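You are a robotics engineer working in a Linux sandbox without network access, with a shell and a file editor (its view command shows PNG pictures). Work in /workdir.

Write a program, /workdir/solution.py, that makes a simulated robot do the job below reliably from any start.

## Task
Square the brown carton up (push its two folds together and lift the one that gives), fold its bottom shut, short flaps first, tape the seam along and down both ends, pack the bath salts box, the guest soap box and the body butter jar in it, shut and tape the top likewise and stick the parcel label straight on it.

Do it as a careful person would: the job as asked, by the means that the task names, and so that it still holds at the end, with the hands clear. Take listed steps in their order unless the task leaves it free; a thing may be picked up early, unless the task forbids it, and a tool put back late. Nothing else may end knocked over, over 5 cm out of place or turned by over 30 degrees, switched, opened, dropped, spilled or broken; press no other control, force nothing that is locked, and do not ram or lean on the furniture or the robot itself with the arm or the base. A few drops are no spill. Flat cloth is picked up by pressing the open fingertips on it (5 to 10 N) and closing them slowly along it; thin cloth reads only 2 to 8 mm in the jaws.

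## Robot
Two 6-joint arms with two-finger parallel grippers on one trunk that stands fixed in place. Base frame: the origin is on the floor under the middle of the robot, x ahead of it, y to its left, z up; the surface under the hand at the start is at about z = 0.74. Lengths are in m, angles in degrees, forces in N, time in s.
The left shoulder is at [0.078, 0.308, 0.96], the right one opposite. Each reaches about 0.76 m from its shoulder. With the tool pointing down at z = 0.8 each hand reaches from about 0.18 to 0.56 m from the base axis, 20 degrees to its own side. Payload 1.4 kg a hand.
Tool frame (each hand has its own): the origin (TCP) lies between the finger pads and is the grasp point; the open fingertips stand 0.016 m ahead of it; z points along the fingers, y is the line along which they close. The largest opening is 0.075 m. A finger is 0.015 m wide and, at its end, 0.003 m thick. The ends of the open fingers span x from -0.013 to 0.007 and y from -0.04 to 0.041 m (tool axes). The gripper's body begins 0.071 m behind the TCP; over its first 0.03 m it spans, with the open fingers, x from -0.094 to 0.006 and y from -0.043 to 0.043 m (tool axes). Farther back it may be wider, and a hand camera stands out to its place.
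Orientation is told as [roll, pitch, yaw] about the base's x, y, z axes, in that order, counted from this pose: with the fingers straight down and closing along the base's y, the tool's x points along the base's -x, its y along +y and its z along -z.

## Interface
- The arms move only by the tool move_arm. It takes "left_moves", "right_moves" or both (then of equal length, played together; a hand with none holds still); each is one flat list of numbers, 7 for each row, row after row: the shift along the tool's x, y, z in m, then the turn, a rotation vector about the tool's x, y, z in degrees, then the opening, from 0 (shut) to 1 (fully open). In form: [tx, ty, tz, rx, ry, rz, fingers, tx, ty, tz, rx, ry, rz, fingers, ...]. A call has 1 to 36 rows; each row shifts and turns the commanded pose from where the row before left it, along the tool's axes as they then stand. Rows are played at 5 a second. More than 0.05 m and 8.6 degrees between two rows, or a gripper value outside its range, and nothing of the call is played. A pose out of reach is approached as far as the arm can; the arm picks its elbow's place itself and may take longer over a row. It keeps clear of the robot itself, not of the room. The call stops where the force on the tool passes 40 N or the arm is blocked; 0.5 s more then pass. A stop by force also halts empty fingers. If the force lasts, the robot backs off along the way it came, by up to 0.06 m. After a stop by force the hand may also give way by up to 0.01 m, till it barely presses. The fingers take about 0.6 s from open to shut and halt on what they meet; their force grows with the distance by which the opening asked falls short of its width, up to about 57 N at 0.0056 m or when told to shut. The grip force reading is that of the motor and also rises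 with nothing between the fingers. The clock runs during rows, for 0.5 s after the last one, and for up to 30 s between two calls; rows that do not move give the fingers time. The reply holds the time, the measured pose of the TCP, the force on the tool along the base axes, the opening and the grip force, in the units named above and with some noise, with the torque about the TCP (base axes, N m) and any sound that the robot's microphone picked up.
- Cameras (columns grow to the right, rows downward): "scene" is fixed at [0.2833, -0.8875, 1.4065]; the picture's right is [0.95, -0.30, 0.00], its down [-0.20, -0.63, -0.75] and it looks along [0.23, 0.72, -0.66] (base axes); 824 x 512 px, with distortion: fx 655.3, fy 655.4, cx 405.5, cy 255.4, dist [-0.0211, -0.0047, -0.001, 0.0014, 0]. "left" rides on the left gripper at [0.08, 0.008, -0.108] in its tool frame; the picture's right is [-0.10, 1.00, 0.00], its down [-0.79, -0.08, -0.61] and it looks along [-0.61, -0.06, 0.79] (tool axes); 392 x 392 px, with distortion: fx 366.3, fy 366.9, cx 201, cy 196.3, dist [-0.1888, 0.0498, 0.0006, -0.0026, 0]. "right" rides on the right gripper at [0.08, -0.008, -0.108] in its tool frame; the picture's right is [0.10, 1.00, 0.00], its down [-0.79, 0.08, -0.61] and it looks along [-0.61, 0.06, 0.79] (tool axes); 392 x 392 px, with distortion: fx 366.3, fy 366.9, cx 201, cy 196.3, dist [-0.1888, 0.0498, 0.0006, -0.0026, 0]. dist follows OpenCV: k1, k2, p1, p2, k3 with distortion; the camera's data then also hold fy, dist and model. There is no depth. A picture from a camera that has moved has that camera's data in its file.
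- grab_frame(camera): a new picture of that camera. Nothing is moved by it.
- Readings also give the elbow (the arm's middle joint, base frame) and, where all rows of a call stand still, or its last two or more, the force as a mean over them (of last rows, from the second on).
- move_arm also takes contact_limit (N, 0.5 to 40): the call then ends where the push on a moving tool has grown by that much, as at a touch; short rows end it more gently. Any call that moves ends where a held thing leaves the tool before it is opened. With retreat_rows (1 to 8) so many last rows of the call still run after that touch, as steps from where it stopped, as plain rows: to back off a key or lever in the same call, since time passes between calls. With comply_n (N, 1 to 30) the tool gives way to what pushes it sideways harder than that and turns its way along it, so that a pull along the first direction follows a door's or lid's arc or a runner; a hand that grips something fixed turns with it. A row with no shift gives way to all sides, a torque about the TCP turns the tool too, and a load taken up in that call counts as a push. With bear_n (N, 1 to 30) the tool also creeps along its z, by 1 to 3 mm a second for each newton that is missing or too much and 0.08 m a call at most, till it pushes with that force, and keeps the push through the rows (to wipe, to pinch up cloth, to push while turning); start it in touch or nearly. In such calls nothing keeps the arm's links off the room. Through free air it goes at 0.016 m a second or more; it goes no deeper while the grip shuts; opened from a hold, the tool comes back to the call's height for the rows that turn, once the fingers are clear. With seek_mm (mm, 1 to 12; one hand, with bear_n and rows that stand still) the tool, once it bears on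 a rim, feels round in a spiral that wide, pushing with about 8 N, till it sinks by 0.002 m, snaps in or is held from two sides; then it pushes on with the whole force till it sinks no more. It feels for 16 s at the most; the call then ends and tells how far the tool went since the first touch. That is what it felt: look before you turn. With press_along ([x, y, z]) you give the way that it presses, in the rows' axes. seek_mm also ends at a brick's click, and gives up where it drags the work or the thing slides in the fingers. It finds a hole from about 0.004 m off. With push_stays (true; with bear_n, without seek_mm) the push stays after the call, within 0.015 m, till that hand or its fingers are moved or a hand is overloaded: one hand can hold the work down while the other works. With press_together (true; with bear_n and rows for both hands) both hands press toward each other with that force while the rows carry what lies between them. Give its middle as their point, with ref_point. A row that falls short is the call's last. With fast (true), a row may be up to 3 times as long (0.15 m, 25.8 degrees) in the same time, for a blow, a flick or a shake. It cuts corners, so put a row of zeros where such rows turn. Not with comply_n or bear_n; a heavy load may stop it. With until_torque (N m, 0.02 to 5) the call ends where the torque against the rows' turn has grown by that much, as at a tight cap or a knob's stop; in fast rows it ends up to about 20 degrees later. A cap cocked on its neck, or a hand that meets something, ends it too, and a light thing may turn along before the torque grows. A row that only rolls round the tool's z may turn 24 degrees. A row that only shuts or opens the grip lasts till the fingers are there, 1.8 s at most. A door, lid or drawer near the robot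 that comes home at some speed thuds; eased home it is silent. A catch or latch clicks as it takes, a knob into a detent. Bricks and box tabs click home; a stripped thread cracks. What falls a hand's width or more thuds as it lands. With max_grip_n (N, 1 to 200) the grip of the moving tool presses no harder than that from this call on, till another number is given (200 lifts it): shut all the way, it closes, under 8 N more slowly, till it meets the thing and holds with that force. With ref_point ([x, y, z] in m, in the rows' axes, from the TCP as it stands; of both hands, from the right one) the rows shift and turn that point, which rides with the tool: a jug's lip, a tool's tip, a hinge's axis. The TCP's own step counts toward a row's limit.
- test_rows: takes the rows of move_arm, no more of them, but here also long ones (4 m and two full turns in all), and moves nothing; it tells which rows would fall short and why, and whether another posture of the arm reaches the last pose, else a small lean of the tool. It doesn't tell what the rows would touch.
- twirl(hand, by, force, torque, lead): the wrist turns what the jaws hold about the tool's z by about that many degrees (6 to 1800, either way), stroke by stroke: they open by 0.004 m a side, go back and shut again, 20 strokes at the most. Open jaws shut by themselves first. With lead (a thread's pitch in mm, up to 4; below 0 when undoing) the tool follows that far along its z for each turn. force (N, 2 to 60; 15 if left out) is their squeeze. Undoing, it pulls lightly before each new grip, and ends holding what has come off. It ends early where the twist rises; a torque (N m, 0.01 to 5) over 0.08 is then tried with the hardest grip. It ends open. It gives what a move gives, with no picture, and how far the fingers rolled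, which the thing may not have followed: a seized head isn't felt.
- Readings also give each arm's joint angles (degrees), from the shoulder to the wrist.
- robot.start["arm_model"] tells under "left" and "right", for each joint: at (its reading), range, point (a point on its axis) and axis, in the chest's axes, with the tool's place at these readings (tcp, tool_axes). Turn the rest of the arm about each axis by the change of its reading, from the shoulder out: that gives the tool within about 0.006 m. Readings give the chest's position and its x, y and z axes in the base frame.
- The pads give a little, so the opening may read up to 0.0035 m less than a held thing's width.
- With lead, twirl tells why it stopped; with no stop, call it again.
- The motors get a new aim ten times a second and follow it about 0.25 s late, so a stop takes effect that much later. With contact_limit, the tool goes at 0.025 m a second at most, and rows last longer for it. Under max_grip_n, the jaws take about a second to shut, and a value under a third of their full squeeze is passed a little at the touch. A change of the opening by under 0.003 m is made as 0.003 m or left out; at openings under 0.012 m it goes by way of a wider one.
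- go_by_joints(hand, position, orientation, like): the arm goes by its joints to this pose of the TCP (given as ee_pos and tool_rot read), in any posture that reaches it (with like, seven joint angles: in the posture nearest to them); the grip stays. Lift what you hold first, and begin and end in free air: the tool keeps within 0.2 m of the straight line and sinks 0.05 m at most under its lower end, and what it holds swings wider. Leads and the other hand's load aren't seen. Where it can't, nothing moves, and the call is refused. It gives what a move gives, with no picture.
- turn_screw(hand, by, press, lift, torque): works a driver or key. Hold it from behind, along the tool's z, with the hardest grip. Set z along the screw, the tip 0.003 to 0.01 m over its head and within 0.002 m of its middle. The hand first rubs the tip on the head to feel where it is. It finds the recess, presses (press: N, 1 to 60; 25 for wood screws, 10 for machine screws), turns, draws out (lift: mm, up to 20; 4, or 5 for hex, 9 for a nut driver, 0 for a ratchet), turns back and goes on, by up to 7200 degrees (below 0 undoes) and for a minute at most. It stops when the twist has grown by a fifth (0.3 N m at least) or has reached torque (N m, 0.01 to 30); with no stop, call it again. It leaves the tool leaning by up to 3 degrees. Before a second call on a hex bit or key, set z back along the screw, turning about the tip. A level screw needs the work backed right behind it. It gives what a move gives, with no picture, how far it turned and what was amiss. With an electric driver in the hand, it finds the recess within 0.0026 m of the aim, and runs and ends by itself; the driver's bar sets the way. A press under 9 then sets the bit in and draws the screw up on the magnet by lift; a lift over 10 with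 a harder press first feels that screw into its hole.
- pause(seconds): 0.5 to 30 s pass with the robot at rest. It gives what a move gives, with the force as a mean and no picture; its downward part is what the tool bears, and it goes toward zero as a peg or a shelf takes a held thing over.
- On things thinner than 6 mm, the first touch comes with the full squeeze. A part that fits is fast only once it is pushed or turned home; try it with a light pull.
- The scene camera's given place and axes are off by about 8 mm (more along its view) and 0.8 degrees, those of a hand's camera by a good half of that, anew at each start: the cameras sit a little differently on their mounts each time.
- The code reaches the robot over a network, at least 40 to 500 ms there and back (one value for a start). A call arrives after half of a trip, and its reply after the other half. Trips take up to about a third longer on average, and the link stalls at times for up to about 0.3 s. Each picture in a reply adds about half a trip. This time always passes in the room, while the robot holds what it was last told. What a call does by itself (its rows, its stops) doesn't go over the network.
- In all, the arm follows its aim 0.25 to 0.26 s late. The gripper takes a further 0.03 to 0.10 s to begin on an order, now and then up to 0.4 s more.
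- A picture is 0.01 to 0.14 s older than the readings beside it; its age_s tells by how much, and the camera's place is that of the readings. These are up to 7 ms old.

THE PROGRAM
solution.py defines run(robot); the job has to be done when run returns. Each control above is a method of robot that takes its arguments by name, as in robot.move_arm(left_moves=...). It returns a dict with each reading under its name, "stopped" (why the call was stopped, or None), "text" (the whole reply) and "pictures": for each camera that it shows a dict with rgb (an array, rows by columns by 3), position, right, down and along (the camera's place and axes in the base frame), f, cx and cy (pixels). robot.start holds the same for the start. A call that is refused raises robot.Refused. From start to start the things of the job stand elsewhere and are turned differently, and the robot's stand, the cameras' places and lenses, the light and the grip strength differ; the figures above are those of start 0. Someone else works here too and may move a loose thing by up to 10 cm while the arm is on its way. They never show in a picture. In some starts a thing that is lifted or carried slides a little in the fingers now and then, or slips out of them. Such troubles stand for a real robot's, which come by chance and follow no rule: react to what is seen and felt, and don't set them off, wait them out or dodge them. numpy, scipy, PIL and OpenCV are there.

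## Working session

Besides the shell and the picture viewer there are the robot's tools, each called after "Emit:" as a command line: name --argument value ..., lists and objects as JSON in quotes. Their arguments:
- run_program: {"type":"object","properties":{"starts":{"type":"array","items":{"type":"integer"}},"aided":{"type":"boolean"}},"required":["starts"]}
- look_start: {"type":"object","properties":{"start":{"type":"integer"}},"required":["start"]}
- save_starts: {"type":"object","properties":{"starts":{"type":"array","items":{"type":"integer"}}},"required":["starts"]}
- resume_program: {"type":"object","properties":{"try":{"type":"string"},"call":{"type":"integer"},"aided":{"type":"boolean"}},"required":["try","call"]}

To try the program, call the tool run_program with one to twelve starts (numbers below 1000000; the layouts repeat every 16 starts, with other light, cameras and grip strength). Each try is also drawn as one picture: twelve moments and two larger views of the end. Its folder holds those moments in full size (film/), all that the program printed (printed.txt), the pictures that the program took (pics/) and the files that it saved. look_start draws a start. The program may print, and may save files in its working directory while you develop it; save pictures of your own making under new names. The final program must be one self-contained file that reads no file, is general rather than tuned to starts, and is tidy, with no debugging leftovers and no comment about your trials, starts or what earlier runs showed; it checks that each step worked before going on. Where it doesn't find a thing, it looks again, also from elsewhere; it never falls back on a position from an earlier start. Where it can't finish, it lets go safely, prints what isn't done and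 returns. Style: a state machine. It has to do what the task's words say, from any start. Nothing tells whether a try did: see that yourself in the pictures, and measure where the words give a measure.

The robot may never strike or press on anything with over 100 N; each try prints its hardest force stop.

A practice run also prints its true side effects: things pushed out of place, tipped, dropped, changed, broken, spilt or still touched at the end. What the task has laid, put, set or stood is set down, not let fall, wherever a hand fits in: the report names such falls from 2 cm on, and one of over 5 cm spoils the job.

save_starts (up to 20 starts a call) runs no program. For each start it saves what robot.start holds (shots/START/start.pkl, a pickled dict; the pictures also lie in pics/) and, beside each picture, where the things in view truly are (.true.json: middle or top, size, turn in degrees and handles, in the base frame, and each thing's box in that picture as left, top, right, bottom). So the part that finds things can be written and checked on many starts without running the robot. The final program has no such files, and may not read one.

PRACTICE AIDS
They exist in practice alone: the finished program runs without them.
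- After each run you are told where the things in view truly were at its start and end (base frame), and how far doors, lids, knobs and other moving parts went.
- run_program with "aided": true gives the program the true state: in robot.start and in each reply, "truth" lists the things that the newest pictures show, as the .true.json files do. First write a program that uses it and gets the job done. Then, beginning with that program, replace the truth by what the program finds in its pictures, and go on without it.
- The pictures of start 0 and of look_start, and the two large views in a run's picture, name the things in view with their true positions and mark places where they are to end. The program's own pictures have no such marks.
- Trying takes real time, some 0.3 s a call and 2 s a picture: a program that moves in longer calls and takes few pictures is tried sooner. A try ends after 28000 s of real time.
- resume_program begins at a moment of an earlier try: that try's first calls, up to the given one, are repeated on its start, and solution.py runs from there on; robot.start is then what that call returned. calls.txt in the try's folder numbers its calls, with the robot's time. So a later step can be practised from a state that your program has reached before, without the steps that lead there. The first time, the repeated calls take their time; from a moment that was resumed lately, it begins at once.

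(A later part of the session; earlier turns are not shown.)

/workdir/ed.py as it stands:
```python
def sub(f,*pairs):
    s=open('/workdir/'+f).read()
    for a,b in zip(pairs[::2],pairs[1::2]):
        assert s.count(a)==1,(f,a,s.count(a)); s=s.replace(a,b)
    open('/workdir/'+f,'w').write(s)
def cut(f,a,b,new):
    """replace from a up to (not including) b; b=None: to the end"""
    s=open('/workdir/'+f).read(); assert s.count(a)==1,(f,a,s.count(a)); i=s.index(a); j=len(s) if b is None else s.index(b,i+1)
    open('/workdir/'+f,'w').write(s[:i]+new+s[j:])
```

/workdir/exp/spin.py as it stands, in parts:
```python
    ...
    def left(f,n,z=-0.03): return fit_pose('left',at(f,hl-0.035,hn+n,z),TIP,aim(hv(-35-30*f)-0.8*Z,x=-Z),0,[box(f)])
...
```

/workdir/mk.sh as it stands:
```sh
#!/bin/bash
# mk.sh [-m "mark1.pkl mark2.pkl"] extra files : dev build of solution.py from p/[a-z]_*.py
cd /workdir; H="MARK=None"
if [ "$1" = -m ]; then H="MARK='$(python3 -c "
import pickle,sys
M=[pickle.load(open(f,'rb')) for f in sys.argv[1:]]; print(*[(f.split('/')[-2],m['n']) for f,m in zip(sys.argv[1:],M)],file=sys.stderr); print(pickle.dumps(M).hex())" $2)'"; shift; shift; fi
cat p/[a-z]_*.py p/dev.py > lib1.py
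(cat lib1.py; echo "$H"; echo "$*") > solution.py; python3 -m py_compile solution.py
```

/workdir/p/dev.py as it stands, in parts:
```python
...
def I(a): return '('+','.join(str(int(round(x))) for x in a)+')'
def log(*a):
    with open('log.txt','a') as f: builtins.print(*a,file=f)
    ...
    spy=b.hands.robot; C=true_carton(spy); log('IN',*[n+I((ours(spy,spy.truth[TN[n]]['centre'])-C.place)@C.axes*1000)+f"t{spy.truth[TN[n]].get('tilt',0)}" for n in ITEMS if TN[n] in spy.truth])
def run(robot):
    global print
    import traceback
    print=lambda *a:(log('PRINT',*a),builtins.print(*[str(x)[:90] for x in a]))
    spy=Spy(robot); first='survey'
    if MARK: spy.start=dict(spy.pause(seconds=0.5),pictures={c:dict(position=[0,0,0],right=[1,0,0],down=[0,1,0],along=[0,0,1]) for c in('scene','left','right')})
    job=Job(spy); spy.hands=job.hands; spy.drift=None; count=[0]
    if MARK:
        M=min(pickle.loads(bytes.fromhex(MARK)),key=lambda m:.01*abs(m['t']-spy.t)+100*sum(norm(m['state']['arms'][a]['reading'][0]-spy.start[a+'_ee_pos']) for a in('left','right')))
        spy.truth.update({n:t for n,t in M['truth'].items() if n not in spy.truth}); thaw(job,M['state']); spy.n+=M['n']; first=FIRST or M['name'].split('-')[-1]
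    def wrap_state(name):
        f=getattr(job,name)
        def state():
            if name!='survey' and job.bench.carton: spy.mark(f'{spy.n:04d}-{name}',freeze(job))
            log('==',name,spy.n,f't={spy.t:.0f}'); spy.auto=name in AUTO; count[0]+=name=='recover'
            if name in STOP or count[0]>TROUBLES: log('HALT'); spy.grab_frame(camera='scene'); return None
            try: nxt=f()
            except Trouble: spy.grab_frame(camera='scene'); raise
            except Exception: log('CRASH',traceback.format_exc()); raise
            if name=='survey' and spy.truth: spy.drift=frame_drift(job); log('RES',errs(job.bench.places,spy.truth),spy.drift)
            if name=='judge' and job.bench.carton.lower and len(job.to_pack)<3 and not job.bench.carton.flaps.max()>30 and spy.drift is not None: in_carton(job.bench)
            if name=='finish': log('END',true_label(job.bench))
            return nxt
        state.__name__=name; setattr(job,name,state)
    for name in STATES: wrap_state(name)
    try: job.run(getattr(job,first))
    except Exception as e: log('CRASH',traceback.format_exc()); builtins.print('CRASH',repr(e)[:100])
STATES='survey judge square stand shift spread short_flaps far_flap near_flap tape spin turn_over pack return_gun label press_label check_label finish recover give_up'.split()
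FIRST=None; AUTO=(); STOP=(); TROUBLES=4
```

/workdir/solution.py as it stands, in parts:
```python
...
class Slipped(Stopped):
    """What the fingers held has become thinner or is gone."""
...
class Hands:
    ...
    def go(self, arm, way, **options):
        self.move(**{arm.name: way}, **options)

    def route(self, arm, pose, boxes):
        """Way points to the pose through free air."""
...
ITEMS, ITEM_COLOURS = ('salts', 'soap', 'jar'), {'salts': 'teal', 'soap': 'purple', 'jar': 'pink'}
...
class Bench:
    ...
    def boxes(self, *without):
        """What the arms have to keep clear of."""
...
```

```bash
cd /workdir && n=$(grep -n "^PRINT stand" runs/125_start59/log.txt | cut -d: -f1); sed -n $((n-22)),$((n+40))p runs/125_start59/log.txt | cut -c1-210; sed -n '1,/^def shift/p' p/h_square.py
```

```text
== judge 106 t=197
#107 R(382,-281,1084)e(2,0,0)f(4,3,4)w75 lie(501,-222,-84,86)(0,0,0,0) t-0 z828 
#108 L(432,29,1125)e(1,0,-4)f(-9,0,-2)w75 lie(501,-222,-84,86)(0,0,0,0) t-0 z828 
CARTON lie(501,-223,-84,86)(2,1,0,1) 307 0.8 miss(0,0,-1,0)
== stand 112 t=203
grasp right 42
#113 L(368,379,1007)e(4,-2,-1)f(6,1,2)w75 lie(501,-222,-84,86)(0,0,0,0) t-0 z828 
#114 R(336,-276,943)e(-4,2,0)f(-1,1,2)w46 lie(501,-222,-84,86)(0,0,0,0) t-0 z828 
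#115 R(356,-298,938)e(-3,3,3)f(0,0,2)w46 lie(501,-222,-84,86)(0,0,0,0) t-0 z828 
#117 R(358,-301,934)e(-1,1,0)f(0,-2,2)w46 lie(501,-222,-84,86)(0,0,0,0) t-0 z828 
CONFIRM lie(500,-224,-84,87)(2,2,-1,2) 197 193 0.8 miss(-2,-2,-1,0)
#121 R(398,-262,907)e(-4,1,-1)f(-1,-2,4)w46 lie(502,-222,-84,86)(0,0,0,0) t-0 z828 
#122 R(402,-264,910)e(0,-1,2)f(-1,0,0)w18 lie(507,-221,-81,86)(0,1,1,0) t0 z828 
#123 R(423,-258,940)e(1,-2,-2)f(-1,0,1)w3 lie(511,-217,-82,86)(0,1,-9,0) t5 z834 stopped in row 4 (right hand): the held thing left the tool; the commanded pose is now the measured one
#124 R(430,-246,965)e(-1,1,-5)f(0,-2,-2)w3 up(527,-210,-82,50)(-10,0,0,0) t5 z858 
#125 R(437,-236,994)e(1,0,0)f(-1,0,-5)w3 up(521,-202,-83,68)(-9,0,0,0) t12 z876 
#126 R(439,-227,1017)e(1,-1,-2)f(1,-1,-5)w3 up(507,-194,-84,74)(-9,0,0,0) t21 z887 
#127 R(437,-216,1039)e(1,-1,1)f(-6,0,-4)w3 up(484,-187,-85,80)(1,0,0,0) t30 z901 
#128 R(432,-204,1048)e(1,0,0)f(-4,0,-3)w3 legs(461,-176,-86,82)(0,1,0,0) t37 z906 
#129 R(424,-193,1051)e(2,0,0)f(-5,0,-4)w3 legs(428,-165,-86,82)(0,1,0,0) t47 z906 
#130 R(418,-182,1045)e(8,-1,5)f(-4,-1,-1)w3 legs(412,-157,-86,83)(0,1,0,0) t51 z899 
#131 R(536,-179,1004)e(-17,2,30)f(3,-2,4)w25 legs(461,-142,-93,87)(0,-1,2,0) t90 z876 stopped in row 25 (right hand): F at 40 N 
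PRINT stand: stopped in row 25 (right hand): the force on the tool passed its limit at 40 N (the readings are from after the stop); the commanded pose is now the measured one
== recover 132 t=244
#133 R(539,-179,1006)e(3,1,2)f(2,-1,6)w40 legs(457,-141,-93,87)(0,0,1,0) t90 z876 
#134 R(536,-202,1102)e(3,-1,-6)f(2,1,-2)w40 legs(459,-141,-93,87)(0,0,1,0) t90 z876 
== judge 134 t=247
#136 R(410,-210,1129)e(-3,2,-2)f(4,-2,4)w75 legs(459,-141,-93,87)(0,0,1,0) t90 z876 
#138 L(463,6,1098)e(-2,1,-3)f(-2,1,0)w75 legs(459,-141,-93,87)(0,0,1,0) t90 z876 
DOUBT lie(505,-146,-92,85)(6,3,11,0) 3 0.41
CARTON legs(460,-143,-93,87)(0,1,2,-1) 509 0.78 miss(0,-2,0,0)(0,1,1,-1)
== short_flaps 142 t=255
#143 R(364,-377,1009)e(0,4,0)f(-2,1,0)w75 legs(459,-141,-93,87)(0,0,1,0) t90 z876 
#144 L(453,-18,989)e(-6,1,-4)f(10,-5,4)w45 legs(459,-141,-93,87)(0,0,1,0) t90 z876 
#145 R(443,-266,992)e(-5,-2,-2)f(7,-1,2)w45 legs(459,-141,-93,87)(0,0,1,0) t90 z876 
#147 L(459,-19,993)e(0,0,-1)f(-2,0,-3)w45 R(447,-264,993)e(-1,0,-1)f(8,-1,2)w45 legs(459,-141,-93,87)(0,0,1,0) t90 z876 
CONFIRM legs(458,-143,-93,88)(0,-1,-2,1) 219 124 0.76 miss(-1,-3,0,1)(0,0,-3,1)
#152 L(461,-64,995)e(4,8,6)f(-6,10,0)w45 R(450,-218,990)e(0,-5,1)f(3,-4,6)w45 legs(460,-142,-93,87)(0,23,1,20) t90 z876 
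lag 11 5
#153 L(459,-90,973)e(2,5,6)f(-5,9,2)w45 R(453,-192,970)e(1,-2,4)f(0,-4,6)w45 legs(461,-142,-93,87)(-1,54,-1,52) t90 z876 
lag 8 5
#154 L(457,-102,937)e(1,2,2)f(7,-5,5)w45 R(451,-180,937)e(-1,2,2)f(6,-1,4)w45 legs(459,-142,-93,88)(-2,90,-2,91) t90 z876 
lag 3 2
#155 L(469,-106,924)e(9,-5,12)f(-5,4,2)w45 R(457,-181,915)e(3,3,4)f(-6,-1,2)w45 legs(462,-142,-93,88)(-2,106,-1,100) t90 z876 
lag 16 6
#157 L(462,-71,1032)e(5,1,2)f(2,-2,0)w45 R(458,-211,1031)e(7,2,2)f(-6,1,-3)w45 legs(466,-143,-92,87)(-1,60,-1,56) t90 z876 
== judge 157 t=303
#158 R(412,-277,1149)e(2,1,1)f(4,0,4)w75 legs(466,-143,-92,87)(-1,60,-1,56) t90 z876 
#159 L(328,-104,1156)e(4,0,-1)f(2,-2,1)w75 legs(466,-143,-92,87)(-1,60,-1,56) t90 z876 
CARTON legs(466,-145,-92,87)(0,62,-1,56) 687 0.81 miss(0,-2,0,0)(1,2,0,0)
== far_flap 163 t=312
lean 20
#164 R(362,-382,1010)e(-2,-1,2)f(0,1,3)w75 legs(466,-143,-92,87)(-1,60,-1,56) t90 z876 
#165 L(450,-43,1028)e(-3,2,1)f(1,0,2)w0 legs(466,-143,-92,87)(-1,60,-1,56) t90 z876 
#167 L(452,-44,1026)e(-1,1,-1)f(-8,5,-6)w0 legs(466,-143,-92,87)(-1,60,-1,56) t90 z876 
CONFIRM legs(467,-146,-91,86)(-2,60,-4,57) 168 37 0.84 miss(1,-4,1,-1)(-1,1,-3,1)
#171 L(453,-83,928)e(0,-3,5)f(2,0,4)w0 legs(467,-143,-92,88)(-1,60,-1,92) t90 z876 
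#173 L(454,-82,924)e(1,-2,1)f(1,0,4)w0 legs(467,-143,-92,88)(-1,60,-1,96) t90 z876 
#174 R(551,-216,1030)e(1,3,0)f(-9,-4,-5)w75 legs(467,-143,-92,88)(-1,60,-1,96) t90 z876 
#176 R(550,-219,1030)e(0,0,0)f(-10,-3,-6)w75 legs(467,-143,-92,88)(-1,60,-1,96) t90 z876 
CONFIRM legs(465,-145,-92,87)(1,62,-2,51) 193 176 0.79 miss(-1,-3,0,-1)(2,2,0,-45)
#180 R(556,-222,935)e(-7,-2,0)f(0,2,6)w75 legs(469,-143,-92,88)(-1,92,-1,97) t90 z876 
#181 R(563,-222,941)e(-6,-2,-6)f(6,3,3)w75 legs(473,-145,-91,88)(-1,102,2,97) t90 z876 
# ---------------------------------------------------------------- squaring the carton and standing it up

FLAT_SIDE = np.array([0.006, 0.0, 0.016])


def pad(opening, finger):
    """The end of one finger's pad, in tool axes."""
    return np.array([0.0, finger * 0.0375 * opening, 0.016])


def square_up(bench):
    """Push the two folds together and lift the right one; then bend the tube past square, as it springs back.

    The flat carton opens only if the left fingertip's corner pushes near the table and the right finger overhangs.
    Past square that finger lies on the fold like a lid, so that the tube needs the left hand no longer.
    """
    hands, carton, boxes = bench.hands, bench.carton, bench.boxes('carton')
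    left, right, u, away = hands.left, hands.right, carton.u, -carton.axes[:, 2]
    fold = carton.place - (LONG / 2 + 0.008) * u - 0.02 * away

    def stop(shift, force=0.0, weight=0.0, height=0.0, lean=0.55):
        wish = aim(lean * u + 0.4 * away - UP, x=0.15 * u - away)
        pose, = left.fit([fold + (shift - 0.004) * u + (floor + height) * UP], wish, boxes=boxes)
        return left.pressing(pose, force * u - weight * UP)

    def push(angle, shift, force=0.0, height=0.0):
        overhang = np.interp(angle, (0, 30, 60, 90, 105, 120), (7, 19, 25, 45, 58, 66))
        face, depth = cosd(overhang) * u + sind(overhang) * UP, np.interp(angle, (0, 20, 45), (0.005, 0.011, 0.02))
        right_fold = fold + (shift + LONG + SHORT * cosd(angle)) * u + (CARD + SHORT * sind(angle) + height) * UP
        point = right_fold + (0.004 + 0.3 * depth) * face
        wish = aim(sind(overhang - 8.5) * u + 0.3 * away - cosd(overhang - 8.5) * UP, x=-away)
        pose, = right.fit([point], wish, TIP - [0, 0, depth], boxes=boxes)
        return right.pressing(pose, -force * (cosd(overhang - 7) * u + sind(overhang - 7) * UP))

    def check(angle):
        diagonal = norm([LONG + SHORT * cosd(angle), SHORT * sind(angle)])
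        log('gap', norm(left.tip() - right.tip()) - diagonal)
        if abs(norm(left.tip() - right.tip()) - diagonal - 0.004) > 0.016:
            raise Trouble('the carton does not open between the hands')

    start, floor = carton.skew if carton.skew > 8 else 1, 0.0
    hands.travel(left, [stop(0, height=height) for height in (0.1, 0.05)], bench.boxes())
    hands.travel(right, [push(start, 0.02, height=height) for height in (0.1, 0.05)], bench.boxes())
    bench.confirm_carton(left, right)
    hands.move(stop(0, height=0.012), push(start, 0.02, height=0.015), step=0.015)
    hands.settle(left, right)
    for height in (0.004, 0.001, -0.0015, -0.004):
        hands.move(stop(0, height=height), push(start, 0.02), step=0.006)
        if left.force[2] > 10 or left.tip()[2] > TABLE + height + 0.004:
            break
    floor = np.clip(left.tip()[2] - TABLE - 0.001, -0.005, 0.008)
    hands.move([stop(0, 0, 5), stop(0, 4, 4)], [push(start, 0, 6), push(max(start, 8), 0, 11)], step=0.006)
    check(start)
    steps = [step for step in ((14, 14), (16, 22), (20, 28), (20, 28), (30, 22), (45, 9)) if step[0] > start + 4]
    if steps:
        hands.move([stop(0, max(force - 6, 6), 4 * (angle < 45)) for angle, force in steps],
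                   [push(angle, 0, force) for angle, force in steps], step=0.008)
        check(42)
    steps = ((max(start, 60), 0, 0.002, 0.55), (78, 0, 0.028, 0.55), (85, 0.05, 0.028, 0.85), (100, 0.05, 0.024, 0.9),
             (112, 0.05, 0.022, 0.9))
    hands.move([stop(shift, 3, 0, height, lean) for _, shift, height, lean in steps],
               [push(angle, shift, 3) for angle, shift, *_ in steps], step=0.008)
    hands.move(left.backed(0.01 * UP - 0.02 * u, 0.1 * (UP - u), 0.2 * (UP - u) - 0.05 * away, boxes=boxes))
    hands.move(right=[push(angle, 0.05, 2) for angle in (120, 130, 141)], step=0.008)
    hands.wait(2)
    hands.move(right=[push(angle, 0.05) for angle in (130, 115, 100)] + [push(95, 0.06, height=0.06)], step=0.012)
    bench.carton = Carton(*(carton.place + 0.05 * u)[:2], carton.yaw, 86, lying=True)


def stand_up(bench):
    """Pinch the upper flap at the near end, lift the lying tube by it, and tip it onto its far end.

    A hand that cannot be level so near its base wedges the flap with a soft grip, which shuts as the tube tilts.
    """
    hands, lying = bench.hands, bench.carton
    standing = Carton(*bench.work_place(0.155), -90, lying.skew, lower=lying.lower)
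    boxes, tilts, leans, bite = bench.boxes('carton'), np.arange(0, 91, 7.5), np.arange(0, 101, 2.5), 0.04
    shares = np.minimum(1, tilts / 60)
    turns = np.array([[rot(share * wrap(-90 - lying.yaw) * UP) @ lying.axes @ rot([-a, 0, 0]) for a in leans]
                      for share in shares])
    heel = np.array([0, TABLE - lying.middle[2], -DEEP / 2 - FLAP])
    first, last = lying.middle + lying.axes @ heel, standing.middle + standing.axes @ heel
    lifts = np.interp(tilts, (20, 40, 53, 60, 68), (0, 0.02, 0.02, 0.01, 0))
    heels = first + shares[:, None] ** 1.6 * (last - first) + lifts[:, None] * UP
    tubes = turns[np.arange(len(tilts)), np.searchsorted(leans, tilts)]
    spot = (lying.on_flap(2, 0, FLAP - bite) - lying.middle) @ lying.axes
    wedges, leads = np.radians(leans - tilts[:, None]), np.clip((tilts - 30) / 6, 0, 5)
    wedges *= (wedges > 0) & (tilts[:, None] < 55) | (tilts[:, None] > 65)
    widths = bite * np.sin(wedges) + CARD * np.cos(wedges)

    def plan(arm, along, slant, side):
        """How awkward this pinch is, and the hand's pose at each tilt of the tube."""
        axes = turns @ aim([-sind(slant), 0, -cosd(slant)], x=[side, 0, 0])
        places = heels + tubes @ (spot - heel + [along, 0, 0])
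        places = places[:, None] - axes @ TIP + side * widths[..., None] / 2 * axes[..., 1]
        fine = arm.can(places, axes, 0.5, boxes)
        for back in (0, (bite + 0.014) / cosd(slant)):
            fine[0] &= arm.can(places[0] - back * axes[0, :, :, 2], axes[0], 0.7, boxes + lying.panels())
        ahead = leans - (tilts + leads)[:, None]
        misfits = np.maximum(ahead, -2.5 * ahead) * np.where(tilts > 60, 0.4, 1)[:, None] + 1000 * ~fine
        poses = [(places[i, best], axes[i, best], widths[i, best] / 0.075) for i, best in enumerate(misfits.argmin(1))]
        jump = np.abs(np.diff([inverse(arm.side, p, R) for p, R, _ in poses], axis=0)).max()
        cost = misfits.min(1).max() + misfits.min(1).mean() + 200 * abs(along) + 0.1 * abs(slant) + max(jump - 25, 0)
        return cost, arm, poses, back

    pinches = itertools.product((hands.left, hands.right), (-0.02, 0, 0.02), range(-48, 49, 8), (1, -1))
    cost, arm, poses, back = min(itertools.starmap(plan, pinches), key=lambda entry: entry[0])
    log('grasp', arm.name, round(cost))
    if cost > 1000:
        raise Trouble('the lying carton is out of reach')
    p, R, opening = poses[0]
    opening, loose = min(opening + 0.3, 1), [(p, R, 0.32 + abs(wedged)) for p, R, wedged in poses[9:]]
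    poses = [(p, R, 0.0) for p, R, _ in poses]
    hands.travel(arm, [(p - back * R[:, 2], R, opening)], boxes + lying.panels())
    bench.confirm_carton(arm)
    hands.go(arm, (p, R, opening), step=0.015)
    hands.go(arm, poses[0], max_grip_n=8)
    for pose in poses[1:9]:
        with contextlib.suppress(Slipped):
            hands.go(arm, pose, step=0.012, max_grip_n=8 if arm.width > 0.012 else 200)
    if not 0.001 < arm.width < 0.012:
        raise Trouble('the flap is not between the fingers')
    hands.go(arm, [(None, None, 0.15)] + loose, step=0.006, max_grip_n=200)
    hands.go(arm, arm.backed(0.065 * UP, opening=0.6))
    bench.carton = standing


def carry(bench, axle, way, force):
    """Hold the end walls between two fingertips, which make an axle through this point, and take it along the way.

    The way has the axle's place, the carton's yaw and a time to stay there.
    """
    hands, carton, boxes = bench.hands, bench.carton, bench.boxes('carton')
    arms = (hands.left, hands.right)

    def hold(arm, point, yaw, force=0.0, gap=0.0, lift=0.0):
        inward, swept = arm.side * heading(yaw), Box(point, yaw, [LONG / 2 + CARD, 0.15, 0.15])
        wish = rot(-10 * heading(yaw)) @ aim(inward - UP, x=0.15 * inward - heading(yaw + 90))
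        spot = point - (LONG / 2 + CARD + 0.002 + gap) * inward + lift * UP
        pose, = arm.fit([spot], wish, FLAT_SIDE, boxes=boxes + [swept])
        return arm.pressing(pose, force * inward, FLAT_SIDE)

    def both(*steps, **options):
        hands.move(*([hold(arm, *step) for step in steps] for arm in arms), **options)

    start, end = (axle, carton.yaw), way[-1][:2]
    for arm in arms:
        hands.travel(arm, [hold(arm, *start, 0, 0.035, 0.1)], bench.boxes())
    bench.confirm_carton(*arms)
    both((*start, 0, 0.025, 0.02), (*start, 0, 0.015), step=0.015)
    hands.settle(*arms)
    both(start, (*start, force), step=0.008)
    gap = norm(hands.left.tip(FLAT_SIDE) - hands.right.tip(FLAT_SIDE)) - LONG - 2 * CARD
    log('gap', gap)
    if abs(gap) > 0.025:
        raise Trouble('the carton is not between the hands')
    for point, yaw, seconds in way:
        both((point, yaw, force), step=0.01)
        if seconds:
            hands.wait(seconds)
    both(end, (*end, 0, 0.015), step=0.01)
    both((*end, 0, 0.04, 0.05), (*end, 0, 0.05, 0.11))


def shift(bench, place, yaw=-90):
```

```bash
cd /workdir && cat > /tmp/e.py <<'E'
from ed import *
sub('p/dev.py',"def run(robot):\n    global print\n",'''def drop_hook():
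    global set_down
    real=set_down; done=[]
    def fake(bench,arm,name,way):
        rng=np.random.default_rng(int(abs(bench.hands.left.errors[0])*1e6))
        if not done and name==ITEMS[rng.integers(3)] and arm is bench.hands.right:
            done.append(1); r=bench.hands.route(arm,way[0],bench.boxes()); k=max(1,int(len(r)*rng.uniform(.15,.9)))
            bench.hands.go(arm,r[:k]); log('DROP',name,I(arm.p*1000),k,len(r))
            with contextlib.suppress(Trouble): bench.hands.go(arm,[r[min(k,len(r)-1)][:2]+(1.0,)]*3)
            raise Slipped('test drop')
        real(bench,arm,name,way)
    set_down=fake
def run(robot):
    global print
    if DROP: drop_hook()
''',"FIRST=None;","DROP=False; FIRST=None;")
E
PYTHONPATH=. python3 /tmp/e.py; ./mk.sh "TROUBLES=7; DROP=True"; tail -3 solution.py | cut -c1-150
```

```text
DROP=False; FIRST=None; AUTO=(); STOP=(); TROUBLES=4
MARK=None
TROUBLES=7; DROP=True
```

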